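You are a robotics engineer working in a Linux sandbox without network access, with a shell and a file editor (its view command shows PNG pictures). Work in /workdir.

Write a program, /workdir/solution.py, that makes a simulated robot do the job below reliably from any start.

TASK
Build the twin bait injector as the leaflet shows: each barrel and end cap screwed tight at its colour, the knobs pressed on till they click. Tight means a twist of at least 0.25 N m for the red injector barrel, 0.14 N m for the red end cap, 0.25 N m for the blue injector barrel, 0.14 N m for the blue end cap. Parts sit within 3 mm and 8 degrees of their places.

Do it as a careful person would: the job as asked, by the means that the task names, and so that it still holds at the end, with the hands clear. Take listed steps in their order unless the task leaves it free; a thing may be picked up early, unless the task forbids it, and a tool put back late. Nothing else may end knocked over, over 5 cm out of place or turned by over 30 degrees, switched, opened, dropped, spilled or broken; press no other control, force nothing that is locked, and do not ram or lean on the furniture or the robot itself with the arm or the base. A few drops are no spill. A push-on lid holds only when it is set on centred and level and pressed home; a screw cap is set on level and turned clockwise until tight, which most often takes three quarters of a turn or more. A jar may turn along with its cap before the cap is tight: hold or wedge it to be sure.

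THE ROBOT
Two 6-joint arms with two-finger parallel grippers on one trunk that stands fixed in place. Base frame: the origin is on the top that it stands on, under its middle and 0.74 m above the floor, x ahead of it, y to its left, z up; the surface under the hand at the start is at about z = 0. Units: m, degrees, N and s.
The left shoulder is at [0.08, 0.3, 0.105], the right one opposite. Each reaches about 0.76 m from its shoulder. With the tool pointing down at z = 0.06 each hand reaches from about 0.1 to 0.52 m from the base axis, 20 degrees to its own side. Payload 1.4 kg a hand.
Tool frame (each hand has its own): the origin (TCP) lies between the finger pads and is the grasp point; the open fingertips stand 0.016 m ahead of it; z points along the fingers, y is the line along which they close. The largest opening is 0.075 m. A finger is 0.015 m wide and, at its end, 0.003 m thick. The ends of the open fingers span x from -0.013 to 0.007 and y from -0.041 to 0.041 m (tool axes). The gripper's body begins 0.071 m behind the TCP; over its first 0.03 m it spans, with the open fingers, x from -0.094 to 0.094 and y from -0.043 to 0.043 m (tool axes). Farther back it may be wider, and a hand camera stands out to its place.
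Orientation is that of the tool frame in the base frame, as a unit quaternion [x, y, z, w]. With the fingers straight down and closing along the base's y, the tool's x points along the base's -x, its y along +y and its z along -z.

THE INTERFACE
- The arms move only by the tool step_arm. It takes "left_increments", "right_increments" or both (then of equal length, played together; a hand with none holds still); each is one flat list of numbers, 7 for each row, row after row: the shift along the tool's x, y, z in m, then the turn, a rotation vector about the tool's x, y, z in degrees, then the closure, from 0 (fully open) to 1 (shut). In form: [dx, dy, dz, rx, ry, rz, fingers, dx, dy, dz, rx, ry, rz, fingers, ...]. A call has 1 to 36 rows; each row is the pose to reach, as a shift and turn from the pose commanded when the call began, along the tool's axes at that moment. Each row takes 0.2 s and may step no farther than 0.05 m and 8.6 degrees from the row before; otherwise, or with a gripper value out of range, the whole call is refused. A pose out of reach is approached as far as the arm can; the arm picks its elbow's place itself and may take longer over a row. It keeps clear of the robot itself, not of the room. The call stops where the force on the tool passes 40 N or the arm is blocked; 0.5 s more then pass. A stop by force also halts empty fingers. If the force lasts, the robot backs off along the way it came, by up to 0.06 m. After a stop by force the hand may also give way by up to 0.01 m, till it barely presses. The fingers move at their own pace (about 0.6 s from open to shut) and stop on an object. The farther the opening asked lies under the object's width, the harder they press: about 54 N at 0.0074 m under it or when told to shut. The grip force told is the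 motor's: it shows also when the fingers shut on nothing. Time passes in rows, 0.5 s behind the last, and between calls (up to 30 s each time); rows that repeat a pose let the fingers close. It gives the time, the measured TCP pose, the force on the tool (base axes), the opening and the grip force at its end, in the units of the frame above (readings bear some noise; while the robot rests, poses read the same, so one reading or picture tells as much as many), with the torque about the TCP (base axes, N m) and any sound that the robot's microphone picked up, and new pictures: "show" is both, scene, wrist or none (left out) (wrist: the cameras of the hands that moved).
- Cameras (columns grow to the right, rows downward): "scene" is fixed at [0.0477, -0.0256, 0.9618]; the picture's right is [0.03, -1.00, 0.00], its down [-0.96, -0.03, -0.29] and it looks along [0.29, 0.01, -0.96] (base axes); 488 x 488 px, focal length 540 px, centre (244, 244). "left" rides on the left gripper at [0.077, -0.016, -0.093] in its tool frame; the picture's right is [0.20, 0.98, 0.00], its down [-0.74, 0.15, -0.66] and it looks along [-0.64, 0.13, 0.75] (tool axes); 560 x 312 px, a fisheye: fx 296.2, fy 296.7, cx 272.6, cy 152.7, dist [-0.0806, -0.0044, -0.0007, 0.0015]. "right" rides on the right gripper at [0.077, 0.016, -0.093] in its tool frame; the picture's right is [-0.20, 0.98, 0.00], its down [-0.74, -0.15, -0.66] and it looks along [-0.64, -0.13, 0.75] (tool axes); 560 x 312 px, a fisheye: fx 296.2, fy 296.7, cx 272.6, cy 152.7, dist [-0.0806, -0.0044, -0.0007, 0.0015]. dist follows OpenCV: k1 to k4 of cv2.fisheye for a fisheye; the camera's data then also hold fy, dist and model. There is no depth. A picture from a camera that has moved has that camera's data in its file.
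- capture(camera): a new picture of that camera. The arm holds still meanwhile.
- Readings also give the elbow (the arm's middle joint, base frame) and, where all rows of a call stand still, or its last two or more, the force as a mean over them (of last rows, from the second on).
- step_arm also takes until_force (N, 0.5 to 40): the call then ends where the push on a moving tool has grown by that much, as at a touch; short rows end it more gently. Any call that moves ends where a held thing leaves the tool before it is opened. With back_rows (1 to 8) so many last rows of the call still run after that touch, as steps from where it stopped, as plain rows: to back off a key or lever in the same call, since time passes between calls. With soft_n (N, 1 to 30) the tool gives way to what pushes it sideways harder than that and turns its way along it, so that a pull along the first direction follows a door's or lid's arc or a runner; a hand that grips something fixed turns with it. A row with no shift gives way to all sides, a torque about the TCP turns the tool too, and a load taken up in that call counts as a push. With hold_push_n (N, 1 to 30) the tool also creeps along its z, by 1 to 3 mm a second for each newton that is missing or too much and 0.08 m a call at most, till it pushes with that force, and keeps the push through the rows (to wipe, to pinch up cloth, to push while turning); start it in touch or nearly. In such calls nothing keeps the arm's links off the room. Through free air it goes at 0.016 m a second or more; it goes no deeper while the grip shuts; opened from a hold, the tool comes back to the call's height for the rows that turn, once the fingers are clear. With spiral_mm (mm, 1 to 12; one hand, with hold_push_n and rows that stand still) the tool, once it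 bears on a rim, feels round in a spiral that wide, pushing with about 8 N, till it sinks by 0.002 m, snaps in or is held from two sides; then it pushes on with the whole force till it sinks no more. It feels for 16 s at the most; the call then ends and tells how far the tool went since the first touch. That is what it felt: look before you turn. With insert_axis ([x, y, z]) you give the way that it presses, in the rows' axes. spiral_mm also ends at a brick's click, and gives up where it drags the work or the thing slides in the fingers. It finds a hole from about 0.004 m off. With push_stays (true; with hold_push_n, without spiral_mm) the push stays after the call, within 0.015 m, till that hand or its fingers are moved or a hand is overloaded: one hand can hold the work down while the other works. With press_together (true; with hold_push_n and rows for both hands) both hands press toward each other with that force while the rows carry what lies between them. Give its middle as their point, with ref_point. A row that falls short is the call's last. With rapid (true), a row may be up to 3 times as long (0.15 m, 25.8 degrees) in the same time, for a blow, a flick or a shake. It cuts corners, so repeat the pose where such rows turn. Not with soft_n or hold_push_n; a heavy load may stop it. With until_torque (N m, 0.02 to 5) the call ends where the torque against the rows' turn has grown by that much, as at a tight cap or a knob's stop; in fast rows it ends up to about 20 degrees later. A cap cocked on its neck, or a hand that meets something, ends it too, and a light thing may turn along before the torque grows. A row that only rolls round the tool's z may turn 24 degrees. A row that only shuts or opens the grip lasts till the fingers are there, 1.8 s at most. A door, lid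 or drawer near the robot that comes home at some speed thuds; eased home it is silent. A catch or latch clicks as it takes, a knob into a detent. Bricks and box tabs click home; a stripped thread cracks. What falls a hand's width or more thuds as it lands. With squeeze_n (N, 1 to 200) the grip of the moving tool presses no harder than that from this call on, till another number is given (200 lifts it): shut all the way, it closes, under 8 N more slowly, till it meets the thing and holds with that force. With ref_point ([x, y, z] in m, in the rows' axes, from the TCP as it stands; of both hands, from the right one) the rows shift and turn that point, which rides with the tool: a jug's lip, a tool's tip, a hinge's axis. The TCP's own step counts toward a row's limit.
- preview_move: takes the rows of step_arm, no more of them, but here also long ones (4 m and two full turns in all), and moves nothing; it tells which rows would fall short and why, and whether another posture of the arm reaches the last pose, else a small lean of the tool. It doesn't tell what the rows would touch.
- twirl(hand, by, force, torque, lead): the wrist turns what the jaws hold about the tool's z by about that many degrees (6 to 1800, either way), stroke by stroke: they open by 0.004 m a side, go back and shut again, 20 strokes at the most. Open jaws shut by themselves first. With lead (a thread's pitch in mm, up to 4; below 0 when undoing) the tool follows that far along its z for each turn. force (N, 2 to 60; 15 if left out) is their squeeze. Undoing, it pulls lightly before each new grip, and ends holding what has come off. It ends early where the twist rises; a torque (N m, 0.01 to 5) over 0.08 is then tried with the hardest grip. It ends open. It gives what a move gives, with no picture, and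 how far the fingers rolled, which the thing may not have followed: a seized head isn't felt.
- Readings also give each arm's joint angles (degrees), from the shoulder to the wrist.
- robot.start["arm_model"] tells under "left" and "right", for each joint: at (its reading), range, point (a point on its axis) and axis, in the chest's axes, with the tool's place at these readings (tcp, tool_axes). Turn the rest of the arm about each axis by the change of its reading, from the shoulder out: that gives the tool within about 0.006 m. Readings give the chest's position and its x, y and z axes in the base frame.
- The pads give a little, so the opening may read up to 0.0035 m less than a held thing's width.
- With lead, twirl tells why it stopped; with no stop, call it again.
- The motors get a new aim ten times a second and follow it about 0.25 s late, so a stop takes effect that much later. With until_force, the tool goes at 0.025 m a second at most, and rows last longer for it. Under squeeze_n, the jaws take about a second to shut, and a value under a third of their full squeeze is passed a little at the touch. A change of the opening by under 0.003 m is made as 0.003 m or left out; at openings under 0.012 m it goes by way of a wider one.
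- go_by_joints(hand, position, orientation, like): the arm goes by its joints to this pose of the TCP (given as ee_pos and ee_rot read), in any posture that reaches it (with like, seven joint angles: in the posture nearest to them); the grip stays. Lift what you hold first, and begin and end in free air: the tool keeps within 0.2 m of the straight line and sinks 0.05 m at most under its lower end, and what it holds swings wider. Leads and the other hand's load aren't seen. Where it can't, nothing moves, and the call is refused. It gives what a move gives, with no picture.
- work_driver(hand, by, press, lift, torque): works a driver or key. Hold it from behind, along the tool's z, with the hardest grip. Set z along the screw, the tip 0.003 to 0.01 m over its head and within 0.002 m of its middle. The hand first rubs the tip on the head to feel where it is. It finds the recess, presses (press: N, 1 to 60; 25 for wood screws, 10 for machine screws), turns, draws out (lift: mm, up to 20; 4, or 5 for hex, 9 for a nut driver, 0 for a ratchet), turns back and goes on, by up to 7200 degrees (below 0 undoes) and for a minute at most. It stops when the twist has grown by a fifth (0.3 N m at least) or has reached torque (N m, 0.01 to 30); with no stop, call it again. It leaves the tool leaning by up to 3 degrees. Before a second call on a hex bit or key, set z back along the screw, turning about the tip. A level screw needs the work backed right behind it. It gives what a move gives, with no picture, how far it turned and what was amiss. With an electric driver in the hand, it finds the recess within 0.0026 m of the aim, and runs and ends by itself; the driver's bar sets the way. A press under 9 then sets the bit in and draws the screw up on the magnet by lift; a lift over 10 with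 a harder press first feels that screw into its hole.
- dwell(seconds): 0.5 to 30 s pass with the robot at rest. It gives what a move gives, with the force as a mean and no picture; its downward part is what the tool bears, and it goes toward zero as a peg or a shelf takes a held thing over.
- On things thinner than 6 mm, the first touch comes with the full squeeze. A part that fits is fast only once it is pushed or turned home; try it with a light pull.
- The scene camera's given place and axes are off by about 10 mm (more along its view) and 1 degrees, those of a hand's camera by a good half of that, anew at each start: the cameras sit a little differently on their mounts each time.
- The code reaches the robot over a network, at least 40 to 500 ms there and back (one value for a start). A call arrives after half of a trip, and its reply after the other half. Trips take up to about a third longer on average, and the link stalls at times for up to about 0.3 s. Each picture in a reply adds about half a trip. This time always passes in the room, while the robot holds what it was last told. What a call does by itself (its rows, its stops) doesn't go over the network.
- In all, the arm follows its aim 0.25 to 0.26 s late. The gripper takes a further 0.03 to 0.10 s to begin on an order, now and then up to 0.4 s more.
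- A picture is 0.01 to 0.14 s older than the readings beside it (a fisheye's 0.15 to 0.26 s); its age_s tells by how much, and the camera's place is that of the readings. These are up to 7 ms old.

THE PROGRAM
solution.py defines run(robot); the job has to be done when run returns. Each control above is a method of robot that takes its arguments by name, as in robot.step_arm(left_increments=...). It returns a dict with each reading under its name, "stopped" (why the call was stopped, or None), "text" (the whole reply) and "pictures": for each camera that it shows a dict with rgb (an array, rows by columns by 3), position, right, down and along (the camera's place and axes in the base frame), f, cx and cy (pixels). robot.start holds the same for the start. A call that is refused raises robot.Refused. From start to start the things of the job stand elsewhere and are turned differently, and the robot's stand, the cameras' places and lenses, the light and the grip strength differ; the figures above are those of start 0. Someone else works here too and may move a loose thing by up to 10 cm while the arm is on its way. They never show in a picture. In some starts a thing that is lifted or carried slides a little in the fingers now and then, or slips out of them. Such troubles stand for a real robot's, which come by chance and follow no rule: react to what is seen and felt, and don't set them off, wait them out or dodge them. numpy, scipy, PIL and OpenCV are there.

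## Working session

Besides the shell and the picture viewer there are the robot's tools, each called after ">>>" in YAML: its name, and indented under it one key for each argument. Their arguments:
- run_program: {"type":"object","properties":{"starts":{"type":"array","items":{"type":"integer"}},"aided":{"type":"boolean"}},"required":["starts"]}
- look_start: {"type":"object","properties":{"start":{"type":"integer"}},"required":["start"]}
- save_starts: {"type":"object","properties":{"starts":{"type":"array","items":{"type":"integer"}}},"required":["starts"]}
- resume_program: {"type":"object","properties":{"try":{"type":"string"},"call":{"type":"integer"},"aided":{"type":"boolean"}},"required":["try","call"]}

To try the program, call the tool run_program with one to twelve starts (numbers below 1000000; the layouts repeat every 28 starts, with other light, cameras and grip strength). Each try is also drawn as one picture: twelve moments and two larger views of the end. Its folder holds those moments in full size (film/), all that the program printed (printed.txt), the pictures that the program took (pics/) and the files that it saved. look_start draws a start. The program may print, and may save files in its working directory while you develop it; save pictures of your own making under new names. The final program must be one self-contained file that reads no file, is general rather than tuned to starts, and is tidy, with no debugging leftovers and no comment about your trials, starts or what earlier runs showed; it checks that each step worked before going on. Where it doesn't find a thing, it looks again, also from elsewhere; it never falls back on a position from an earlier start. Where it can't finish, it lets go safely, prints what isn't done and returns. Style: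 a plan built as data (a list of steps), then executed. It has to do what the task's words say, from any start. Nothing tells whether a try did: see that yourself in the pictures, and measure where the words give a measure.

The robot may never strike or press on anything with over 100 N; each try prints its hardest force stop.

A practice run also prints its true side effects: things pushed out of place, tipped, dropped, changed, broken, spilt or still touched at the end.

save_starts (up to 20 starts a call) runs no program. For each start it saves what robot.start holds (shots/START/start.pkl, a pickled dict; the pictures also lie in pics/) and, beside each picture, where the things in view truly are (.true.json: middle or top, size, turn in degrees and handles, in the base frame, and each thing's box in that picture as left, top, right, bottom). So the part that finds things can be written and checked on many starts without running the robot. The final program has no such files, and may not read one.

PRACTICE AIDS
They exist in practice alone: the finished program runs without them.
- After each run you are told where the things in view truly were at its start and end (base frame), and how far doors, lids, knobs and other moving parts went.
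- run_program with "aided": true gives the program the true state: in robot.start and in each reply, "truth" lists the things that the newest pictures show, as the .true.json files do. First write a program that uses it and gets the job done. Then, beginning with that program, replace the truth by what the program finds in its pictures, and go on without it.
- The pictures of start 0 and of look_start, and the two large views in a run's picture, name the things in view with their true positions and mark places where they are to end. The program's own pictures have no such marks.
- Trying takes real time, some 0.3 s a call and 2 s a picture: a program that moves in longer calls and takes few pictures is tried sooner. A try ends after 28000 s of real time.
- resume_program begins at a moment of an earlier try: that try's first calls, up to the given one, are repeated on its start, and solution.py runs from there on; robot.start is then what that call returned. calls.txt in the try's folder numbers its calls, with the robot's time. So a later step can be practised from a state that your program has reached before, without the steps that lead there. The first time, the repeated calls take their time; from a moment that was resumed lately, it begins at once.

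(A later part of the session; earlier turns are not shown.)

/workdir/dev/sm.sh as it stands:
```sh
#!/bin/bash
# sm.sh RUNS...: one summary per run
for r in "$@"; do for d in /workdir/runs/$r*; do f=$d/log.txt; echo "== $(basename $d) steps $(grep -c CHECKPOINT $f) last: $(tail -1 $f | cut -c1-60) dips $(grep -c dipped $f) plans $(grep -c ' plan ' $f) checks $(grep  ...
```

```bash
cd /workdir; cat src/i_bench.py
```

```text
# ---------------------------------------------------------------- what is known of the bench

PARK = np.array([20, 0, 85, 60, 0, 0.0])
SURVEY = np.array([[33, 5, 88, 70, -35, 110], [30, -25, 110, 85, -35, 110], [15, -10, 100, 70, -35, 110],
                   [-8, 5, 88, 85, -20, 45], [-22, 5, 88, 85, -20, 45], [-30, -10, 100, 85, 0, 0],
                   [-30, 5, 88, 85, 35, -110], [-10, 5, 88, 85, 35, -110], [5, -18, 105, 85, 35, -110],
                   [10, -10, 100, 85, 0, 0]], float)
HIGH_SURVEY = np.array([[0, 5, 90, 80, 40, -80], [-8, 5, 88, 85, 45, -90], [-15, -25, 115, 85, 40, -110], [-45, -30, 115, 80, 30, -110],
                        [-25, -25, 98, 70, 0, 0], [-10, -15, 110, 55, -40, 90], [10, -30, 115, 80, -30, 110],
                        [10, -15, 110, 75, -40, 100], [20, 0, 95, 75, -50, 60]], float)
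LEANS = [(0, 0)] + [(lean, way) for lean in (20, 40, 60) for way in range(0, 360, 30)]
VIEW_TURNS = np.array([rz(way) @ ry(lean) @ rz(roll) @ DOWN for lean, way in LEANS for roll in range(0, 360, 20)])


def mirrored(q, side):
    return q * [side, 1, 1, 1, side, side]


def clear_of_fingers(points):
    """Whether points in a hand camera's frame are in its picture, above or beside the open fingers."""
    across, down = np.degrees(np.moveaxis(np.arcsin(unit(points)[..., :2]), -1, 0))
    return (points[..., 2] > 0) & (np.abs(across) < 45) & (-25 < down) & (down < np.where(np.abs(across) > 24, 16, -8))


class Bench:
    """The arms, and what their cameras have shown of the things on the table."""

    def __init__(self, robot):
        self.calibration = Calibration()
        self.arms = {name: Arm(robot, name, self.calibration) for name in SIDES}
        self.arms["left"].mate, self.arms["right"].mate = self.arms["right"], self.arms["left"]
        self.parts = parts_list()
        self.fixed, self.clutter = [(MAST, np.eye(4))], np.zeros(EXTENT, np.float32)
        self.overview, self.sweeps, self.surveyed = [], 0, False
        self.random, self.setbacks = np.random.default_rng(0), 0

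    def whim(self, count):
        """Random merits that grow with the setbacks in a step, so that a new try goes another way."""
        return 0.6 * min(self.setbacks, 3) * self.random.normal(size=count)

    @property
    def block(self):
        return self.calibration.landmark("block")

    def seat(self, part):
        return self.block @ part.seat

    def loose(self, *but):
        return [(part.kind.shape, part.pose) for part in self.parts.values() if part.pose is not None and part not in but]

    def things(self, *but):
        landmarks = [(LANDMARKS[name], self.calibration.landmark(name)) for name in sorted(self.calibration.known)
                     if name not in but]
        return self.fixed + landmarks + self.loose(*but)

    def obstacles(self, *but, beside=None):
        things = self.things(*but, *(arm.held for arm in self.arms.values()))
        return Obstacles(things + (beside.keep_out() if beside else []), self.clutter)

    def ground(self):
        """What loose parts can rest on."""
        slabs = [(SLAB, self.calibration.landmark(f"{name} board")) for name in SIDES]
        fitted = [(part.kind.shape, part.pose) for part in self.parts.values() if part.fitted is not None]
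        return Obstacles(slabs + [(BLOCK, self.block)] + fitted, 0 * self.clutter, widened=False)

    def wake(self):
        """Raises the hands and learns how each camera sits, from the fingers seen against the wall."""
        for arm in self.arms.values():
            arm.follow(arm.paced([arm.q, arm.q - [0, 10, 0, 0, 0, 0], np.array([arm.q[0], *PARK[1:]])]), rest=0)
            arm.aim, arm.tracked = mirrored(PARK, arm.side), False
            arm.retrack()
            for swing in (0, -12, 5, -25):
                arm.follow(arm.paced([arm.q, mirrored(PARK + [swing, 0, 0, 0, 0, 0], arm.side)]))
                if self.calibration.fit_fingers(arm.picture()) > 0.6:
                    break

    def sweep(self, arm):
        """Pictures of one side of the table; later sweeps keep higher, and differ from one another."""
        shots, building = [], any(part.handled for part in self.parts.values())
        postures = HIGH_SURVEY if building or self.sweeps % 4 > 1 else SURVEY
        swing = (0, 4, -4)[self.sweeps // 2 % 3]
        self.sweeps += 1
        for q in mirrored(postures + [swing, 0, 0, 0, 0, 0], arm.side):
            arm.follow(arm.paced([arm.q, q]))
            shots.append(arm.picture())
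        arm.follow(arm.paced([arm.q, mirrored(PARK, arm.side)]), rest=0)
        if arm.gains is None:
            casts = [cast for cast in map(table_cast, (shot.raw for shot in shots)) if cast is not None]
            arm.gains = np.median(casts, 0) if casts else np.ones(3)
        for shot in shots:
            shot.gains = arm.gains
            shot.settle(*self.calibration.place(shot, self.calibration.state))
        return shots

    def find_landmarks(self, names, shots):
        """Finds these landmarks anew; a place whose edges do not fit is passed over for the next best."""
        calibration, others = self.calibration, self.fixed + self.loose()
        for shot in shots:
            shot.ignore()
        allowed = {name: Obstacles(self.fixed, 0 * self.clutter).height(GRID, 16) == 0 for name in names}
        state, covariance = calibration.state.copy(), calibration.covariance.copy()
        for _ in range(4):
            calibration.state, calibration.covariance = state.copy(), covariance.copy()
            for name in names:
                found = (seek_block(shots, allowed[name]) if name == "block"
                         else seek_board(shots, allowed[name], SIDES[name.split()[0]]))
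                calibration.set_landmark(name, *found[1:], (12, 12, 5))
            calibration.update(shots, others)
            doubtful = [name for name in names if sum(shot.shares.get(name, 0) > 0.6 for shot in shots) < 2]
            if not doubtful:
                return
            for name in doubtful:
                allowed[name] &= norm(GRID - calibration.landmark(name)[:2, 3]) > 30
        calibration.state, calibration.covariance = state, covariance
        calibration.known -= set(names)
        raise Failure(f"the {doubtful[0]} was not found")

    def survey(self):
        """Looks over the whole table for the first time."""
        shots = self.overview = [shot for arm in self.arms.values() for shot in self.sweep(arm)]
        self.find_landmarks(["left board", "right board"], shots)
        self.fixed = [(MAST, np.eye(4)), (LEAFLET, seek_leaflet(shots))]
        self.find_landmarks(["block"], shots)
        for part in self.parts.values():
            part.pose = None if part.home is None else self.calibration.landmark(f"{part.side} board") @ part.home
        self.take_stock(shots)
        for kind in ("insert", "knob"):
            left, right = (self.parts[f"{kind} at {colour}"] for colour in ("red", "blue"))
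            if (0 if left.pose is None else left.pose[1, 3]) < (0 if right.pose is None else right.pose[1, 3]):
                left.pose, right.pose = right.pose, left.pose
        self.surveyed = True

    def resurvey(self):
        """Looks over the table again and finds anew whatever is not where it was."""
        self.overview = []
        for arm in self.arms.values():
            self.park(arm)
        shots = self.overview = [shot for arm in self.arms.values() for shot in self.sweep(arm)]
        self.calibration.update(shots, self.loose())
        for name in [name for name in LANDMARKS if sum(shot.shows(name) for shot in shots) < 2]:
            before = self.calibration.landmark(name)
            self.find_landmarks([name], shots)
            for part in self.parts.values():
                if part.pose is not None and LANDMARKS[name].distance(apply(inv(before), [*part.centre[:2], 10])) < 0:
                    part.pose = self.calibration.landmark(name) @ inv(before) @ part.pose
        self.take_stock(shots)

    def take_stock(self, shots):
        """Finds the parts that are not yet fitted, and then what else is in the way."""
        missing = [part for part in self.parts.values() if part.fitted is None and not self.confirm(part, shots)]
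        for part in missing:
            part.pose = None
        for part in missing:
            self.seek(part, shots)
        for shot in shots:
            shot.ignore()
        self.clutter = seek_clutter(shots, self.things())

    def lookalikes(self, part):
        """What else has the part's colour, and the leaflet, which has them all."""
        family = {"black": "dark", "grey": "pale"}
        things = self.things(part) + [(mark, self.block) for mark in BLOCK_MARKS]
        things += [(shape, self.calibration.landmark(f"{name} board")) for name, shape in SOCKETS.items()]
        wanted = family.get(part.kind.shape.colour, part.kind.shape.colour)
        return self.fixed + [(shape, pose) for shape, pose in things if family.get(shape.colour, shape.colour) == wanted]

    def confirm(self, part, shots, sigma=(2, 2, 1, 1, 1, 2), reaches=(3, 3, 2, 1.5)):
        """Whether the shots show the part about where it is thought to be; its pose is refined if so."""
        if part.pose is None:
            return False
        for shot in shots:
            shot.ignore()
        shots = shots_of(part.centre, shots, 5) if len(shots) > 1 else shots
        pose, share = fit_pose(part.kind.shape, part.pose, shots, self.things(part), sigma, reaches)
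        part.score = share
        if share > 0.4:
            part.pose = pose
        return share > 0.4

    def seek(self, part, shots, least=0.25):
        """Searches the shots for a part, less eagerly where a close look has missed it; true if it is found."""
        walls = Obstacles([], self.clutter, widened=False)
        for shot in shots:
            shot.ignore(self.lookalikes(part))
            shot.mask = shot.mask * (walls.height(shot.footprints()) < 200)
        trust = ramp(norm(np.abs(GRID) - [60, 300]), 680, 560) * ((GRID[..., 0] > 90) & (walls.distances(200) > 40))
        for place in part.missed_at:
            trust[norm(GRID - place[:2]) < 22] *= 0.7
        score, pose = seek_part(part.kind, shots, self.things(part), self.ground(), trust)
        part.score = score
        log("  seek", part.name, score, None if pose is None else pose[:3, 3])
        part.pose = pose if score > least else None
        return part.pose is not None

    def look(self, arm):
        shot = arm.picture()
        if arm.held:
            arm.held.pose = arm.tool @ arm.grip
        self.calibration.update([shot], self.loose() + arm.mate.hand())
        log("  look", {name: round(float(share), 2) for name, share in shot.shares.items()}, self.calibration.state[self.calibration.index["block"]])
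        for part in self.parts.values():
            if part.fitted is not None:
                part.pose = self.block @ part.fitted
        if arm.held:
            arm.held.pose = shot.tool @ arm.grip
        shot.ignore()
        return shot

    def arms_for(self, point):
        """The arms that may work at a point, the nearer one first."""
        return sorted((arm for arm in self.arms.values() if point[1] * arm.side > -170), key=lambda arm: -point[1] * arm.side)

    def park(self, arm):
        """Takes an arm to its resting place; with a wide berth of the other arm, if there is room for one."""
        goal = mirrored(PARK, arm.side)
        if np.abs(arm.aim - goal).max() > 3:
            try:
                arm.travel(goal, self.obstacles(beside=arm.mate), rest=0)
            except NoWay:
                arm.travel(goal, Obstacles(self.things(arm.held) + arm.mate.hand(), self.clutter), rest=0)

    def use(self, arm):
        """Gets the other arm out of this one's way."""
        self.park(arm.mate)
        return arm

    def inspect(self, part):
        """Looks at a part from several sides until its pose is beyond doubt; gives the shots."""
        kind, shots, place = part.kind, [], part.centre
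        arm = self.use(self.arms_for(place)[0])
        for slant in (50, 50, 20, 55, 40):
            try:
                shots.append(self.view(arm, place, 120 + kind.shape.radius, shots, [part], slant))
            except NoWay:
                break
            shots[-1].ignore(self.lookalikes(part))
            if len(shots) > 1:
                fits = identify(kind, place, shots[-4:], self.things(part), self.ground(), [part.pose])
                merit, pose = fits[0]
                rival = max([other for other, odd in fits if angle_between(odd[:3, 2], pose[:3, 2]) > 25], default=0)
                log("inspect", part.name, len(shots), merit, rival, pose[:3, 3], angle_between(pose[:3, 2], UP), heading(pose[:3, 2]))
                if merit > 0.62 - 0.03 * len(shots) and merit - rival > 0.21 - 0.035 * len(shots):
                    part.pose = kind.levelled(pose)
                    return shots
                if merit < 0.25:
                    break
                place = apply(pose, kind.shape.centre)
        part.pose = None
        return shots

    def locate(self, part):
        """Makes sure of where a part lies, and searches for it if it is not where it was."""
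        shots = []
        for _ in range(6):
            if part.pose is None and not (shots and self.seek(part, shots, 0.25 if shots is self.overview else 0.42)):
                self.resurvey()
                shots = self.overview
            if part.pose is None:
                continue
            place, close = part.centre, self.inspect(part)
            if part.pose is not None:
                under = np.kron(norm(GRID - part.centre[:2]) < part.kind.shape.radius + 12, np.ones((CELL, CELL), bool))
                self.clutter[under & (self.clutter < 200)] = 0
                part.missed_at = []
                return
            part.missed_at.append(place)
            shots = shots or close
        raise Failure(f"the {part.name} was not found")

    def view(self, arm, point, distance, earlier=(), but=(), slant=40, heights=(0,)):
        """Takes a picture of a point from about this distance, and from another side than earlier shots.

        What is at the given heights over the point is kept in the picture too, as far as can be.
        """
        mount, obstacles = self.calibration.mount(arm.name), self.obstacles(beside=arm.mate)
        turns, aside, farther = (grid.ravel() for grid in np.meshgrid(np.arange(len(VIEW_TURNS)), (0, -25, 25), (1, 1.2, 1.5, 1.9)))
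        rays = apply(twist(np.outer(aside, [0, 0, 0, *mount[:3, 1]])), unit([0, 0, 60] - mount[:3, 3]))
        tools = VIEW_TURNS[turns]
        sights = -np.einsum("nij,nj->ni", tools[:, :3, :3], rays)
        eyes = point + sights * distance * farther[:, None]
        tools[:, :3, 3] = eyes - apply(tools, mount[:3, 3])
        q = arm.joints(tools)
        merit = (-distance * farther / 30 - np.abs(q - arm.q).max(1) / 60 - np.abs(aside) / 30
                 - np.abs(angle_between(sights, UP) - slant) / 12 + self.whim(len(q)) / 2)
        merit += 5 * clear_of_fingers(apply(inv(tools @ mount), point + np.outer(heights, UP))).mean(1)
        merit -= 4 * leaning_back(weight_torques(arm.side, q))
        if earlier:
            merit += np.min([np.minimum(angle_between(sights, shot.camera[:3, 3] - point), 65) for shot in earlier], 0) / 10
        if arm.mate.held:
            merit -= 6 * np.abs(sights @ arm.mate.tool[:3, 1]) ** 2
        order = np.flatnonzero(joint_room(q) > 4)
        order = order[np.argsort(-merit[order])]
        spots = point + 6 * np.vstack([np.eye(3), -np.eye(3)[:2]])
        screens = [(shape, inv(pose)) for shape, pose in self.things(*but) + arm.mate.hand()]
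        any_opening = np.vstack([arm.cloud(), hand_cloud(arm.side, OPEN), FINGER_SKIN])

        def hidden(k):
            return max(shape.hides(apply(back, spots), apply(back, eyes[k]), start=0.06).sum() for shape, back in screens)

        for most in (1, 3):
            roomy = (k for batch in np.array_split(order, len(order) // 40 + 1)
                     for k in batch[arm.room(q[batch], any_opening, obstacles, 12) >= 11])
            for k in islice((k for k in roomy if hidden(k) <= most), 6):
                with suppress(NoWay):
                    arm.travel(q[k], obstacles)
                    return self.look(arm)
        raise NoWay("no free view was found")
```

```bash
cd /workdir; cat src/l_builder.py src/m_plan.py
```

```text
class Builder:
    """The skills that the plan's steps call on."""

    def __init__(self, robot):
        self.bench = Bench(robot)

    def look_around(self):
        self.bench.wake()
        self.bench.survey()

    def block_moves(self):
        """Ways to carry the block to a handy place with room around it, or else nearer to one; the best first."""
        bench = self.bench
        obstacles, start = bench.obstacles("block"), bench.calibration.pose_of("block")
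        handy = [(x, y, yaw) for x in (198, 210, 222) for y in range(-45, 46, 15) for yaw in (-102, -90, -78, 78, 90, 102)]
        nearer = [start + (x, y, yaw) for x in (-110, -80, -50) for y in (-40, 0, 40) for yaw in (-30, 0, 30)]
        for goals in np.array(handy, float), np.array(nearer):
            poses = shift(*goals[:, :2].T) @ rz(goals[:, 2])
            cells = ((apply(poses, BLOCK_SKIN)[..., :2] - CORNER) // CELL).astype(int)
            room = obstacles.distances(1)[cells[..., 0], cells[..., 1]].min(1)
            turns = wrap(goals[:, 2] - start[2])
            merits = (np.minimum(room, 60) / 12 - np.abs(goals[:, 0] - 212) / 30 - np.abs(goals[:, 1]) / 25
                      - np.abs(np.abs(wrap(goals[:, 2])) - 90) / 30 - np.abs(turns) / 90 - (wrap(goals[:, 2]) > 0))
            order = np.argsort(-merits)
            for k in order[room[order] > 12][:60]:
                for height in (24, 45, 70):
                    share = np.linspace(0, 1, int(max(norm(goals[k, :2] - start[:2]) / 12, abs(turns[k]) / 5)) + 4)
                    x, y, yaw = (start + np.outer((1 - np.cos(np.pi * share)) / 2, [*goals[k, :2] - start[:2], turns[k]])).T
                    way = shift(x, y, height) @ rz(yaw)
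                    if obstacles.clearance(apply(way, BLOCK_SKIN), 14).min() < 7:
                        continue
                    for grip, arm in product(BLOCK_GRIPS, bench.arms_for(start)):
                        q = arm.joints(np.concatenate([[bench.block], way, [poses[k]]]) @ grip)
                        if (joint_room(q).min() > 5 and q[:, 2].min() > 35
                                and arm.room(q, hand_cloud(arm.side, 66), obstacles, 8).min() >= 7):
                            yield arm, grip, way

    def move_block(self, arm, grip, way):
        bench, calibration = self.bench, self.bench.calibration
        way = inv(bench.block) @ way
        bench.use(arm).opening = 66
        arm.hover(bench.block @ grip, 60, bench.obstacles())
        self.watch_block(arm)
        arm.glide(shift(z=6) @ bench.block @ grip, rest=0)
        arm.settle(bench.block @ grip, 1.5, 2)
        arm.jaws(0, 200)
        if abs(arm.width - BLOCK_WIDTH) > 5:
            raise Failure("the block was not gripped")
        tools, held = bench.block @ way @ grip, inv(arm.tool) @ bench.block
        lift = shift(z=np.linspace(-way[0, 2, 3], 0, 8))
        carried = np.concatenate([lift @ tools[0], tools, lift[::-1] @ tools[-1], np.repeat(lift[:1] @ tools[-1], 4, 0)])
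        bearing = np.interp(np.arange(len(carried)), [-1, 3, len(carried) - 6, len(carried) - 1], [0, 1, 1, 0])
        try:
            arm.follow(arm.joints(carried), force=BLOCK_WEIGHT * np.outer(bearing, UP))
        except Failure:
            arm.glide(shift(z=grip[2, 3] - arm.tool[2, 3]) @ arm.tool, step=5)
            raise
        finally:
            pose = arm.tool @ held
            calibration.set_landmark("block", *pose[:2, 3], heading(pose[:3, 0]), (5, 5, 3))
        log("  set down", calibration.pose_of("block"))
        arm.jaws(66)
        arm.rise(90)
        bench.view(arm, apply(bench.block, BLOCK.centre), 220, but=["block"])
        self.watch_block(arm)

    def bring_block(self):
        """Sets the block down where both arms can work on it."""
        for _ in range(3):
            if block_is_handy(*self.bench.calibration.pose_of("block")):
                return
            move = next(self.block_moves(), None)
            if move is None:
                break
            log("block", move[0].name, untwist(move[1]), self.bench.calibration.pose_of("block"), untwist(move[2][-1]))
            self.move_block(*move)
        raise Failure("the block could not be brought to a handy place")

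    def study_block(self):
        """Looks at the block from several sides with each hand, which tunes both arms to the place of the work."""
        bench = self.bench
        for arm in bench.arms.values():
            shots = []
            for slant in (50, 55, 35):
                with suppress(NoWay):
                    shots.append(bench.view(bench.use(arm), apply(bench.block, BLOCK.centre), 170, shots, ["block"], slant))
            if not any(shot.shows("block") for shot in shots):
                raise Failure("the block is not where it was")

    def watch_block(self, arm):
        """Makes sure that the block is where it is thought to be, with the other hand's help if need be."""
        bench = self.bench
        shot = bench.look(arm)
        if not shot.shows("block"):
            shot = bench.view(arm.mate, apply(bench.block, BLOCK.centre), 220, but=["block", *bench.parts.values()], slant=55)
            bench.use(arm)
        if not shot.shows("block"):
            raise Failure("the block is not where it was")

    def take(self, part, transfer):
        bench, kind, arm = self.bench, part.kind, self.bench.use(transfer.arm)
        tool, planned, arm.opening = transfer.start @ inv(transfer.grip), part.pose, transfer.opening
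        top = apply(part.pose, kind.rim)[:, 2].max()
        arm.hover(tool, max(top + 32 - tool[2, 3], 30), bench.obstacles())
        if not bench.confirm(part, [bench.look(arm)], (2, 2, 0.8, 1, 1, 2), (6, 3, 2, 1.5)):
            raise Failure(f"the {part.name} is not where it was")
        part.pose = kind.levelled(part.pose)
        log("take", part.name, part.score, untwist(kind.motion(planned, part.pose))[3:], part.centre - apply(planned, kind.shape.centre))
        tool = kind.motion(planned, part.pose) @ tool
        (self.pinch_wall if kind.name == "ring" else self.grasp)(arm, part, tool)
        log("  gripped", arm.width, arm.force, transfer.width, untwist(inv(transfer.grip) @ arm.grip))
        if not -5 < arm.width - transfer.width < 3 or arm.force < 1:
            raise Failure(f"the {part.name} was not gripped")
        arm.held, arm.held_width, part.handled = part, arm.width, True
        if kind.name == "ring":
            arm.hoist(4)
        self.lift_out(arm)
        self.watch_held(arm, [bench.look(arm)])

    def lift_out(self, arm):
        """Lifts the held part off whatever it stands on or sits in."""
        part = arm.held
        place = (inv(self.bench.seat(part)) @ arm.tool @ arm.grip)[:3, 3]
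        engaged = HANDLING[part.kind.name].entry + 12 - place[2] if norm(place[:2]) < 15 else 0
        arm.rise(arm.tool[2, 3] + max(engaged, 35), step=6, rest=4)

    def grasp(self, arm, part, tool):
        arm.glide(shift(z=6) @ tool, step=6, rest=0)
        arm.settle(tool, 1.0, 4)
        arm.grip = between_fingers(inv(arm.tool) @ part.pose, part.kind)
        arm.jaws(0, HANDLING[part.kind.name].squeeze)

    def pinch_wall(self, arm, part, tool):
        """Lowers the fingers astride a ring's wall till they touch down, and closes them on it."""
        arm.glide(shift(z=9) @ tool, step=6, rest=0)
        arm.settle(tool, 0.7, 6, 3)
        arm.dip(5.5)
        arm.grip = inv(tool) @ part.pose
        arm.jaws(RING_WALL - 2.1, HANDLING["ring"].squeeze)

    def watch_held(self, arm, shots):
        """Measures how the held part sits in the fingers."""
        part, tool = arm.held, arm.tool
        doubt = (1.5, 0.7, 2, 4, 4, 0.5) if part.kind.name == "ring" else (1.3, 0.5, 1.3, 0.5, 2.5, 0.5)
        others = self.bench.things(part) + arm.hand()
        pose, share = refit_pose(part.kind.shape, tool @ arm.grip, shots, others, doubt, tool[:3, :3])
        if share < 0.55 and len(shots) > 1:
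            alone = refit_pose(part.kind.shape, tool @ arm.grip, shots[:1], others, doubt, tool[:3, :3])
            pose, share = alone if alone[1] > share + 0.1 else (pose, share)
        log("  held", share, untwist(inv(arm.grip) @ inv(tool) @ pose))
        if share < 0.4:
            raise Failure(f"the {part.name} is not seen in the fingers")
        part.pose, arm.grip = pose, inv(tool) @ pose

    def carry(self, arm, station):
        """Brings the held part over a station; gives the pose for it there and the opening to let it go with."""
        width = arm.width + 1
        for higher in (0, 2, 4):
            raised = station.moved_to(shift(z=higher) @ station.pose)
            _, pose, opening = raised.best(arm.grip, width, raised.promise(arm.grip[None], np.array([width]))[0], 0.3)
            if pose is not None:
                above = shift(z=station.rise - higher) @ pose @ inv(arm.grip)
                arm.hover(above, 15, station.obstacles, rest=0)
                arm.glide(above, step=5)
                return pose, opening
        raise NoWay(f"the {arm.held.name} cannot be set down with this grip")

    def let_go(self, arm, opening):
        part, part.pose = arm.held, arm.tool @ arm.grip
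        arm.jaws(opening)
        arm.held = None
        arm.rise(max(arm.tool[2, 3], apply(part.pose, part.kind.rim)[:, 2].max()) + 32, step=6, rest=4)

    def set_down(self, arm, station):
        pose, opening = self.carry(arm, station)
        with suppress(Failure):
            self.watch_held(arm, [self.bench.look(arm)])
        arm.glide(shift(z=6) @ pose @ inv(arm.grip), step=5)
        arm.glide(shift(z=-1.5) @ pose @ inv(arm.grip), step=2, push=1)
        arm.held.brought = False
        self.let_go(arm, opening)

    def sight(self, arm, part, height=None):
        """Pictures of a part at the block from both hands, brought in line with the parts that it goes onto.

        With a height, the free hand first finds a place from which it sees the part so far above its seat.
        """
        bench, watcher = self.bench, arm.mate
        shots = [bench.look(arm)]
        if height is not None:
            ends = apply(bench.seat(part), [[x * (not part.kind.round), 0, height] for x in (-BOSS_X, BOSS_X)])
            guides = [bench.parts[name] for group in part.guides[:1] for name in group]
            with suppress(NoWay):
                shots.append(bench.view(watcher, ends[np.argmax(ends[:, 1] * watcher.side)], 190, shots, [part, *guides], 65,
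                                        (-70, -45, -20, 20)))
        if len(shots) < 2:
            shots.append(bench.look(watcher))
        if shots[1].askew and not shots[0].askew:
            log("  (askew)", shots[1].shares)
            shots.pop()
        if not any([self.align(shot, part) or shot.shows("block") for shot in shots]):
            raise Failure("the block is not where it was")
        return shots

    def align(self, shot, part):
        """Corrects the place of a shot's camera by the first group of the part's guides that it shows; true if it shows one."""
        bench = self.bench
        hands = [shape for arm in bench.arms.values() for shape in arm.hand()]
        for group in part.guides:
            guides = [bench.parts[name] for name in group if bench.parts[name].pose is not None]
            fits = [fit_pose(guide.kind.shape, guide.pose, [shot], bench.things(guide) + hands,
                             (0.8, 0.8, 0.5, 0.2, 0.2, 0.1), (3, 2, 1.5), slack=0.01) for guide in guides]
            errors = [pose[:3, 3] - guide.pose[:3, 3] for guide, (pose, share) in zip(guides, fits) if share > 0.4]
            log("  guides", np.array([share for _, share in fits]), errors, round(shot.shares.get("block", 0), 2))
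            if errors:
                shot.settle(*shift(*-np.mean(errors, 0)) @ np.array([shot.tool, shot.camera]))
                return True
        return False

    def line_up(self, arm, station):
        """Brings the held part over its seat and measures its grip; gives the descent and the opening to let go with."""
        part = arm.held
        pose, opening = self.carry(arm, station)
        descent = Descent(self.bench, arm, pose)
        self.watch_held(arm, self.sight(arm, part, HANDLING[part.kind.name].entry + 8))
        return descent, opening

    def pass_gate(self, descent, gate):
        """Lowers the held part through a tight fit by sight; where it lands on the rim, it tries around."""
        arm, handling = descent.arm, HANDLING[descent.part.kind.name]
        play, engaged = handling.play, gate < handling.gates[0]
        arm.glide(descent.tool(gate + (3 if engaged else 8)), step=4, rest=3 * engaged)
        for attempt in range(10):
            descent.settle(gate, 1.0, 1, 3.5)
            self.watch_held(arm, self.sight(arm, descent.part))
            if angle_between(arm.grip[:3, 2], descent.first_grip[:3, 2]) > 12:
                raise Failure(f"the {descent.part.name} has turned in the fingers")
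            descent.aside = apply(rz(137 * attempt), [play * np.clip(attempt - 1, 0, 4) ** 0.5, 0, 0])[:2]
            descent.settle(gate, 0.45 * play, 7, 3.5)
            arm.dip(descent.height - gate + 5, arm.grip[:3, 3])
            log("  dipped", gate, descent.height - gate, untwist(inv(descent.tool(descent.height)) @ arm.tool))
            if descent.height < gate - 2.5:
                return
            self.bench.calibration.loosen("block", (0.3, 0.3, 0.2))
        raise Failure(f"the {descent.part.name} does not go into its place")

    def insert(self, descent):
        handling = HANDLING[descent.part.kind.name]
        if handling.entry > handling.gates[0]:
            descent.settle(handling.entry, 1.5, 3, 4)
        for gate in handling.gates:
            self.pass_gate(descent, gate)
        descent.arm.glide(descent.tool(handling.drop), step=3, push=1)
        log("  lowered", descent.height - handling.drop, untwist(inv(descent.tool(descent.height)) @ descent.arm.tool))
        if not descent.part.kind.round and descent.height > 4:
            raise Failure(f"the {descent.part.name} jams on its way down")

    def press_home(self, descent):
        """Presses the held part down ever harder; true once it is heard to click."""
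        arm, clicked = descent.arm, False
        arm.jaws(0, 200)
        for force in (6, 12, 16, 20, 24, 28, 32):
            arm.follow([arm.joints(descent.tool(descent.height - 1))], rest=3, force=-force * UP)
            clicked = any(sound in arm.reply.get("heard", "") for sound in ("snap", "click"))
            log("  press", force, descent.height, arm.reply.get("heard"))
            if clicked:
                break
        arm.play([arm.q + arm.loading(arm.q, 0 * UP)] * 3)
        return clicked

    def hang(self, descent):
        """Centres a ring over its boss, as low as the finger inside it clears the insert, and drops it.

        The ring may cling to that finger, so the jaws are worked till they shut on nothing.
        """
        arm = descent.arm

        def lowest():
            return INSERT_TOP + 2.8 - apply(descent.tool(0), FINGERTIPS)[2]

        arm.glide(descent.tool(lowest() + 7), step=4, rest=0)
        descent.settle(lowest() + 2, 1.0, 1, 0)
        self.watch_held(arm, self.sight(arm, descent.part))
        descent.settle(lowest(), 0.4, 9, 0)
        for _ in range(3):
            arm.jaws(RING_WALL + 8.4)
            arm.jaws(RING_WALL - 2.1)
            log("  worked", arm.width, arm.force)
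            if arm.force < 3:
                break

    def seated(self, part, arm, proud=0.0, tolerance=1.7):
        """Whether the part is seen on its seat, or so much proud of it; where it is seen is noted."""
        bench, seen, least, fitted = self.bench, None, 0.45, None
        bench.calibration.loosen("block", (0.5, 0.5, 0.3))
        for height in (None, part.kind.shape.centre[2]):
            part.fitted, part.pose = part.seat @ shift(z=proud), bench.seat(part) @ shift(z=proud)
            try:
                shots = self.sight(arm, part, height)
            except Failure:
                if height is None:
                    continue
                raise
            hands = arm.hand() + arm.mate.hand()
            pose, share = refit_pose(part.kind.shape, part.pose, shots, bench.things(part) + hands, (0.7, 0.7, 2, 3, 3, 1))
            off = inv(bench.seat(part)) @ pose
            log("check", part.name, share, untwist(off), truth_of(part))
            if share > least:
                seen, least = pose, max(share - 0.1, 0.45)
                upright = norm(off[:2, 2]) < max(0.08, 2 / part.kind.shape.radius)
                clear = share > 0.55 or part.kind.name != "ring"
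                if clear and upright and norm(off[:2, 3]) < 2.5 and -2.5 < off[2, 3] < proud + tolerance:
                    fitted = part.seat @ shift(z=np.clip(off[2, 3], 0, proud))
                    break
        part.fitted, part.pose = fitted, seen
        bench.use(arm)
        return fitted is not None

    def press_ring(self, arm, part):
        """Pushes a ring that sits askew on its boss down, with the fingers astride the boss; true once it is seated.

        A ring that still lies over the top of the boss is first pressed level, with the fingers on that top.
        """
        bench = self.bench
        for attempt in range(3):
            if part.pose is None or norm(part.centre[:2] - bench.seat(part)[:2, 3]) > 5 or abs(part.pose[2, 2]) < 0.8:
                break
            on_top = attempt > 0 or apply(part.pose, part.kind.rim)[:, 2].max() > BOSS_TOP + 3
            tools = (shift(*bench.seat(part)[:2, 3], BOSS_TOP + 17 + 3 * on_top)
                     @ rz(heading(part.pose[:3, 2]) + np.array([90, -90, 60, -60, 120, -120])) @ DOWN)
            tool, arm.opening = tools[np.argmax(joint_room(arm.joints(tools)) > 4)], 23 if on_top else 28
            arm.hover(tool, 20, bench.obstacles(part))
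            self.sight(arm, part, 15)
            tool[:2, 3] = bench.seat(part)[:2, 3]
            arm.settle(tool, 0.5, 6, 5)
            if on_top:
                for _ in range(3):
                    arm.dip(4)
                    log("   levelled", (arm.tool - tool)[:3, 3])
                arm.jaws(28.5)
            for _ in range(3):
                arm.dip(5)
                log("   pressed", (arm.tool - tool)[:3, 3])
            arm.rise(INSERT_TOP + 35, step=6, rest=4)
            if self.seated(part, arm):
                return True
        return False

    def best_thread(self, part):
        """The way of turning a part that gives the longest strokes."""
        threads = []
        for arm in self.bench.arms_for(part.centre):
            with suppress(NoWay):
                threads.append(Thread(self.bench, arm, part))
        if not threads:
            raise NoWay(f"no hand has room to turn the {part.name}")
        return max(threads, key=lambda thread: thread.last - thread.first + 0.8 * part.centre[1] * thread.arm.side)

    def screw(self, name, twist):
        """Turns a part clockwise, stroke by stroke, until it withstands the twist."""
        bench, part, turned, tight = self.bench, self.bench.parts[name], 0, False
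        thread = self.best_thread(part)
        arm = bench.use(thread.arm)
        log("screw", part.name, arm.name, thread.first, thread.last, thread.easiest)
        arm.opening = thread.width + 11
        arm.hover(thread.tools(thread.first), thread.hover, bench.obstacles())
        self.watch_block(arm)
        arm.glide(arm.raised(thread.tools(thread.first), 28), step=6, rest=0)
        arm.glide(thread.tools(thread.first), step=5)
        while turned < 1800 and not tight:
            thread.grip(thread.first, 25)
            free = thread.stroke()
            turned += max(thread.roll - thread.first, 30)
            log("  stroke", free, thread.roll, turned, untwist(inv(thread.tools(thread.roll)) @ arm.tool))
            thread.release()
            if not free:
                thread.grip(thread.easiest, 200)
                tight = thread.tighten(twist)
                arm.play([arm.q] * 2)
                thread.release()
        arm.rise(arm.tool[2, 3] + thread.hover, step=6, rest=4)
        if not (self.seated(part, arm, tolerance=2.8) and tight):
            raise Failure(f"the {name} is not screwed home")

    def fetch(self, part, in_sight):
        """Gets a part into a hand in a grip that serves to fit it; gives the transfer."""
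        left_alone = [part]
        for attempt in range(6):
            if attempt or not in_sight:
                self.bench.locate(part)
            try:
                transfer = plan_transfer(self.bench, part, moves=attempt)
            except NoWay:
                left_alone.append(self.make_room(part, left_alone))
                continue
            log("plan", part.name, transfer.arm.name, transfer.merit, transfer.sink.watch, transfer.sink.pose[:3, 3], untwist(transfer.grip))
            self.take(part, transfer)
            if transfer.sink.watch:
                return transfer
            self.set_down(transfer.arm, transfer.sink)
        raise Failure(f"the {part.name} could not be taken the right way")

    def make_room(self, part, but):
        """Moves the loose part that crowds this one most to a free place; gives that part."""
        def crowding(other):
            rim = apply(other.pose, other.kind.rim)
            return np.max((rim[:, 2] - max(part.centre[2] - 25, 0)) / (norm(rim[:, :2] - part.centre[:2]) + 20))

        others = [other for other in self.bench.parts.values()
                  if other not in but and other.pose is not None and other.fitted is None and crowding(other) > 0.35]
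        for other in sorted(others, key=crowding, reverse=True):
            log("make room", other.name, crowding(other))
            with suppress(NoWay):
                self.bench.locate(other)
                transfer = plan_transfer(self.bench, other, to_seat=False)
                break
        else:
            raise NoWay(f"no grip was found for the {part.name}")
        self.take(other, transfer)
        self.set_down(transfer.arm, transfer.sink)
        return other

    def look_at_seat(self, part):
        """Looks whether an earlier try has left a part on its seat."""
        bench, seat = self.bench, self.bench.seat(part)
        arm = bench.use(bench.arms_for(seat[:3, 3])[0])
        bench.view(arm, apply(seat, part.kind.shape.centre), 170, but=[part], heights=(0, -40))
        return self.seated(part, arm, HANDLING[part.kind.name].proud) or part.kind.name == "ring" and self.press_ring(arm, part)

    def fit(self, name):
        """Puts a part on its seat."""
        part, perched = self.bench.parts[name], False
        if part.brought:
            elsewhere = part.pose
            if self.look_at_seat(part):
                return
            perched = part.pose is not None
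            part.pose = part.pose if perched else elsewhere
        transfer = self.fetch(part, perched and self.bench.setbacks % 3 > 0)
        part.brought = True
        arm, kind = transfer.arm, part.kind.name
        descent, opening = self.line_up(arm, transfer.sink)
        (self.hang if kind == "ring" else self.insert)(descent)
        clicked = kind == "knob" and self.press_home(descent)
        self.let_go(arm, opening)
        if self.seated(part, arm, HANDLING[kind].proud) or clicked and self.seated(part, arm, 2):
            return
        if kind == "ring" and self.press_ring(arm, part):
            return
        raise Failure(f"the {name} does not sit in its place")

    def put_aside(self, arm):
        """Sets the held part down on the bare table."""
        part, obstacles = arm.held, self.bench.obstacles(beside=arm.mate)
        tilts = (0, 90, 180, 45, 135) if part.kind.round else (0, 50, 130, 180, 90)
        for height, tilt, spot in product((0, 6, 12), tilts, free_spots(arm, obstacles, 3)):
            slack = 15 if part.kind.round and tilt % 180 else HANDLING[part.kind.name].slack
            for way in ways_to_lie(part.kind, tilt):
                with suppress(NoWay):
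                    pose = shift(z=height) @ resting(part.kind, spot, way, tilt)
                    return self.set_down(arm, Station(arm, part.kind, pose, obstacles, slack=slack))
        raise NoWay(f"no place was found for the {part.name}")

    def clear_hands(self):
        """Empties the hands safely and takes them away from the work, the less engaged one first."""
        bench = self.bench
        for arm in sorted(bench.arms.values(), key=lambda arm: (arm.held is not None, -norm(arm.tool[:3, 3] - bench.block[:3, 3]))):
            if arm.held and not arm.still_holds():
                arm.held.pose, arm.held = None, None
            if arm.held:
                self.lift_out(arm)
                self.put_aside(arm)
            elif np.abs(arm.aim - mirrored(PARK, arm.side)).max() > 3:
                arm.jaws(max(arm.opening, arm.width + 10))
                arm.rise(min(arm.tool[2, 3] + 70, 215), step=6, rest=4)
            bench.park(arm)

    def recover(self):
        """Starts afresh after a mishap."""
        self.clear_hands()
        for arm in self.bench.arms.values():
            arm.tracked, arm.trim = False, TRIM
            arm.retrack()
        if self.bench.surveyed:
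            self.bench.resurvey()


# ---------------------------------------------------------------- the plan

Step = namedtuple("Step", "skill arguments")
MOST_TRIES = 6

PLAN = [
    Step("look_around", ()),
    Step("bring_block", ()),
    Step("study_block", ()),
    Step("fit", ("insert at red",)),
    Step("fit", ("insert at blue",)),
    Step("fit", ("ring at red",)),
    Step("fit", ("ring at blue",)),
    Step("fit", ("red barrel",)),
    Step("screw", ("red barrel", 0.25)),
    Step("fit", ("blue barrel",)),
    Step("screw", ("blue barrel", 0.25)),
    Step("fit", ("brace",)),
    Step("fit", ("rod at red",)),
    Step("fit", ("rod at blue",)),
    Step("fit", ("red cap",)),
    Step("screw", ("red cap", 0.14)),
    Step("fit", ("blue cap",)),
    Step("screw", ("blue cap", 0.14)),
    Step("fit", ("link",)),
    Step("fit", ("knob at red",)),
    Step("fit", ("knob at blue",)),
    Step("clear_hands", ()),
]


def title(step):
    return " ".join([step.skill.replace("_", " "), *step.arguments[:1]])


def execute(plan, builder):
    """Does the steps in order, each until it has worked or has failed too often; gives those left undone."""
    done, failures, shaken = set(), Counter(), False
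    while len(done) < len(plan):
        step = next(step for step in plan if step not in done)
        if failures[step] >= MOST_TRIES:
            break
        builder.bench.setbacks = failures[step]
        try:
            if shaken:
                builder.recover()
            log("STEP", title(step))
            getattr(builder, step.skill)(*step.arguments)
            done.add(step)
            shaken = False
            checkpoint(builder, title(step))
        except Exception as trouble:
            print(f"{title(step)}: {trouble}")
            log("TROUBLE", title(step), repr(trouble)[:200], "" if isinstance(trouble, Failure) else traceback.format_exc()[-900:])
            failures[step] += 1
            shaken = True
            if step.skill == "screw":
                done.discard(Step("fit", step.arguments[:1]))
    return [step for step in plan if step not in done]


def run(robot):
    builder = Builder(robot)
    undone = execute(PLAN, builder)
    if undone:
        with suppress(Exception):
            builder.clear_hands()
        print("Not done:", "; ".join(map(title, undone)))
    else:
        print("The injector is built.")
```

```bash
cd /workdir; dev/sm.sh 074; cat dev/rec.py
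```

```text
== 074_start140 steps 22 last: 1076  2481  259 CHECKPOINT 1076 clear hands 241 dips 17 plans 17 checks 22
 911  2114  216 TROUBLE fit knob at red Failure('the knob at red was not found') 
== 074_start142 steps 22 last:  979  2210  195 CHECKPOINT 979 clear hands 250 dips 15 plans 16 checks 22
 573  1311  137 TROUBLE fit rod at blue Failure('the rod at blue does not sit in its place') 
== 074_start143 steps 22 last: 1276  3221  295 CHECKPOINT 1276 clear hands 223 dips 15 plans 23 checks 23
 224   618   97 TROUBLE fit insert at blue Failure('the insert at blue was not gripped') 
== 074_start145 steps 3 last:  815  2043  499 TROUBLE fit insert at red Failure('the inser dips 1 plans 4 checks 12
 157   386   70 TROUBLE fit insert at red Failure('the insert at red does not sit in its place') 
 208   490   83 TROUBLE fit insert at red NoWay('no grip was found for the insert at red') 
 378   978  280 TROUBLE fit insert at red NoWay('no grip was found for the insert at red') 
 690  1726  417 TROUBLE fit insert at red Failure('the insert at red was not found') 
 762  1895  482 TROUBLE fit insert at red NoWay('no grip was found for the insert at red') 
 815  2043  499 TROUBLE fit insert at red Failure('the insert at red is not where it was') 
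== 074_start148 steps 22 last:  946  2127  168 CHECKPOINT 946 clear hands 248 dips 14 plans 17 checks 18
 686  1554  135 TROUBLE fit blue cap Slip('stopped in row 11 (right hand): the held thing left the tool; the commanded pose is now the measured one') 
== 074_start149 steps 22 last: 1054  2352  215 CHECKPOINT 1054 clear hands 244 dips 15 plans 17 checks 24
== 074_start153 steps 22 last: 1156  2689  245 CHECKPOINT 1156 clear hands 239 dips 14 plans 21 checks 20
 148   372   65 TROUBLE fit insert at blue Slip('stopped in row 19 (right hand): the held thing left the tool; the commanded pose is now the measured one') 
1074  2529  233 TROUBLE fit knob at blue Failure('stopped in row 1 (right hand): the force on the tool passed its limit at 40 N (the readings are from after the stop); the commanded pose is now the me
== 074_start156 steps 22 last:  987  2248  172 CHECKPOINT 987 clear hands 243 dips 15 plans 17 checks 20
== 074_start159 steps 22 last: 1078  2671  196 CHECKPOINT 1078 clear hands 221 dips 16 plans 19 checks 18
  83   220   42 TROUBLE fit insert at red Failure('the insert at red is not where it was') 
== 074_start162 steps 11 last: 1963  4300  504 TROUBLE too long dips 4 plans 9 checks 10
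 307   717   98 TROUBLE fit ring at blue NoWay('no grip was found for the ring at blue') 
 376   878  125 TROUBLE fit ring at blue NoWay('no grip was found for the ring at blue') 
 445  1025  141 TROUBLE fit ring at blue NoWay('no grip was found for the ring at blue') 
 514  1175  158 TROUBLE fit ring at blue NoWay('no grip was found for the ring at blue') 
1070  2445  285 TROUBLE fit brace Failure('the brace was not found') 
1338  3006  360 TROUBLE fit brace Failure('the brace was not found') 
1606  3564  426 TROUBLE fit brace Failure('the brace was not found') 
1874  4111  483 TROUBLE fit brace Failure('the brace was not found') 
1963  4300  504 TROUBLE too long
== 074_start165 steps 22 last: 1084  2530  237 CHECKPOINT 1084 clear hands 243 dips 16 plans 22 checks 20
 383   956  120 TROUBLE fit blue barrel Slip('stopped in row 22 (right hand): the held thing left the tool; the commanded pose is now the measured one') 
== 074_start166 steps 22 last: 1026  2527  270 CHECKPOINT 1026 clear hands 241 dips 14 plans 19 checks 21
 897  2239  233 TROUBLE fit knob at red Failure('the left arm fell short') 


# ---- development only: logging
import pickle, time, traceback
np.set_printoptions(precision=2, suppress=True, linewidth=200)
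_logf = None
class TooLong(BaseException): pass
class Rec:
    def __init__(s, r): s.r, s.start, s.Refused, s.n, s.t, s.truth = r, r.start, r.Refused, 0, r.start['time'], {}
    def __getattr__(s, name):
        def call(**kw):
            if s.t > 4300: raise TooLong()
            o = getattr(s.r, name)(**kw); s.n += 1; s.t = o.get('time', s.t); s.last = o
            return o
        return call
REC = None; SHOTS = []
def log(*a):
    global _logf
    if _logf is None: _logf = open('log.txt', 'w')
    print('%4d %5.0f %4.0f' % (REC.n, REC.t, time.process_time()), *[np.round(x, 2) if isinstance(x, (float, np.floating)) else x for x in a], file=_logf, flush=True)
_picture = Arm.picture
def _pic(self):
    s = _picture(self); s.truth = REC.last.get('truth'); s.n = REC.n; s.tag = TAG[0]; SHOTS.append(s)
    for k in range(max(len(SHOTS) - 32, 0), len(SHOTS) - 22):
        if not isinstance(SHOTS[k], dict): SHOTS[k] = _light(SHOTS[k])
    for o in SHOTS[-22:-6]:
        if o not in BENCH[0].overview: o.layers = {}
    return s
def _light(s): return s if isinstance(s, dict) else {k: v for k, v in s.__dict__.items() if k not in ('layers', 'shares', 'raw', 'mask')}
Arm.picture = _pic
TAG = ['']
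def save_shots(bench, extra=None):
    L = [_light(s) for s in SHOTS]
    c = bench.calibration
    pickle.dump(dict(shots=L, cal=(c.state, c.covariance, c.known), fixed=[p for _, p in bench.fixed], extra=extra), open('shots.pkl', 'wb'))
import os, copyreg
def checkpoint(B, label):
    b = B.bench; c = b.calibration
    arms = {n: {k: (v.name if k == 'held' and v else v) for k, v in a.__dict__.items() if k not in ('robot', 'calibration', 'reply', 'mate')} for n, a in b.arms.items()}
    parts = {n: {k: v for k, v in p.__dict__.items() if k not in ('kind', 'seat', 'home')} for n, p in b.parts.items()}
    pickle.dump(dict(cal=(c.state, c.covariance, c.known), arms=arms, parts=parts, fixed=b.fixed[-1][1], clutter=b.clutter[::CELL, ::CELL].astype(np.float16), label=label), open('ck_%d.pkl' % REC.n, 'wb'))
    import resource; log('CHECKPOINT', REC.n, label, resource.getrusage(0).ru_maxrss // 1024)
def restore(B, run, n):
    import glob
    D = pickle.load(open(glob.glob('/workdir/runs/%s*/ck_%d.pkl' % (run, n))[0], 'rb')); b = B.bench; c = b.calibration; REC.n = n
    c.state, c.covariance, c.known = D['cal']; b.fixed = [(MAST, np.eye(4)), (LEAFLET, D['fixed'])]; b.clutter = D['clutter'].astype(np.float32); b.surveyed, b.sweeps = True, 2
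    if b.clutter.shape != tuple(EXTENT): b.clutter = np.kron(b.clutter, np.ones((CELL, CELL), np.float32))
    for k, d in D['parts'].items(): d.pop('guides', 0); b.parts[k].__dict__.update(d)
    for k, d in D['arms'].items():
        b.arms[k].__dict__.update(d); b.arms[k].held = b.parts[d['held']] if d['held'] else None
def truth_of(part):
    key = {'insert': 'insert', 'ring': 'seal', 'barrel': 'injector barrel', 'brace': 'brace', 'rod': 'plunger', 'cap': 'end cap', 'link': 'link bar', 'knob': 'knob'}[part.kind.name]
    L = [t for s in SHOTS[-2:] for t in s.truth or [] if key in t['name'] and 'size' in t]
    if not L or part.pose is None: return ''
    t = min(L, key=lambda t: norm(np.array(t['centre']) * 1000 - part.centre)); return 'T', [round(v * 1000) for v in t['centre']], t['tilt']
BENCH = [None]
_init = Bench.__init__
def _bi(self, robot): _init(self, robot); BENCH[0] = self
Bench.__init__ = _bi
_run = run
def run(robot):
    global REC
    REC = Rec(robot)
    try: _run(REC)
    except TooLong: log('TROUBLE too long')
    finally: save_shots(BENCH[0])
def go_on(robot, run, n, last=None):
    B, b = resumed(robot, run, n); import glob
    label = pickle.load(open(glob.glob('/workdir/runs/%s*/ck_%d.pkl' % (run, n))[0], 'rb'))['label']; T = [title(s) for s in PLAN]
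    try: log('undone', execute(PLAN[T.index(label) + 1:T.index(last) + 1 if last else None], B))
    finally: save_shots(b)
MOVES = []
_play = Arm.play
def _pl(self, aims, **o):
    q0, a0, t0 = self.q.copy(), self.aim.copy(), REC.t; _play(self, aims, **o)
    if self.reply.get('heard'): log('   heard', self.reply['heard'])
Arm.play = _pl
def save_moves(): pickle.dump(MOVES, open('moves.pkl', 'wb'))
def resumed(robot, run, n):
    global REC
    REC = Rec(robot); B = Builder(REC); restore(B, run, n)
    for a in B.bench.arms.values(): a.read(robot.start)
    return B, B.bench
def T(f, *x, **k):
    try: f(*x, **k); return True
    except Failure as e: log('   STOP', str(e)[:75])
```

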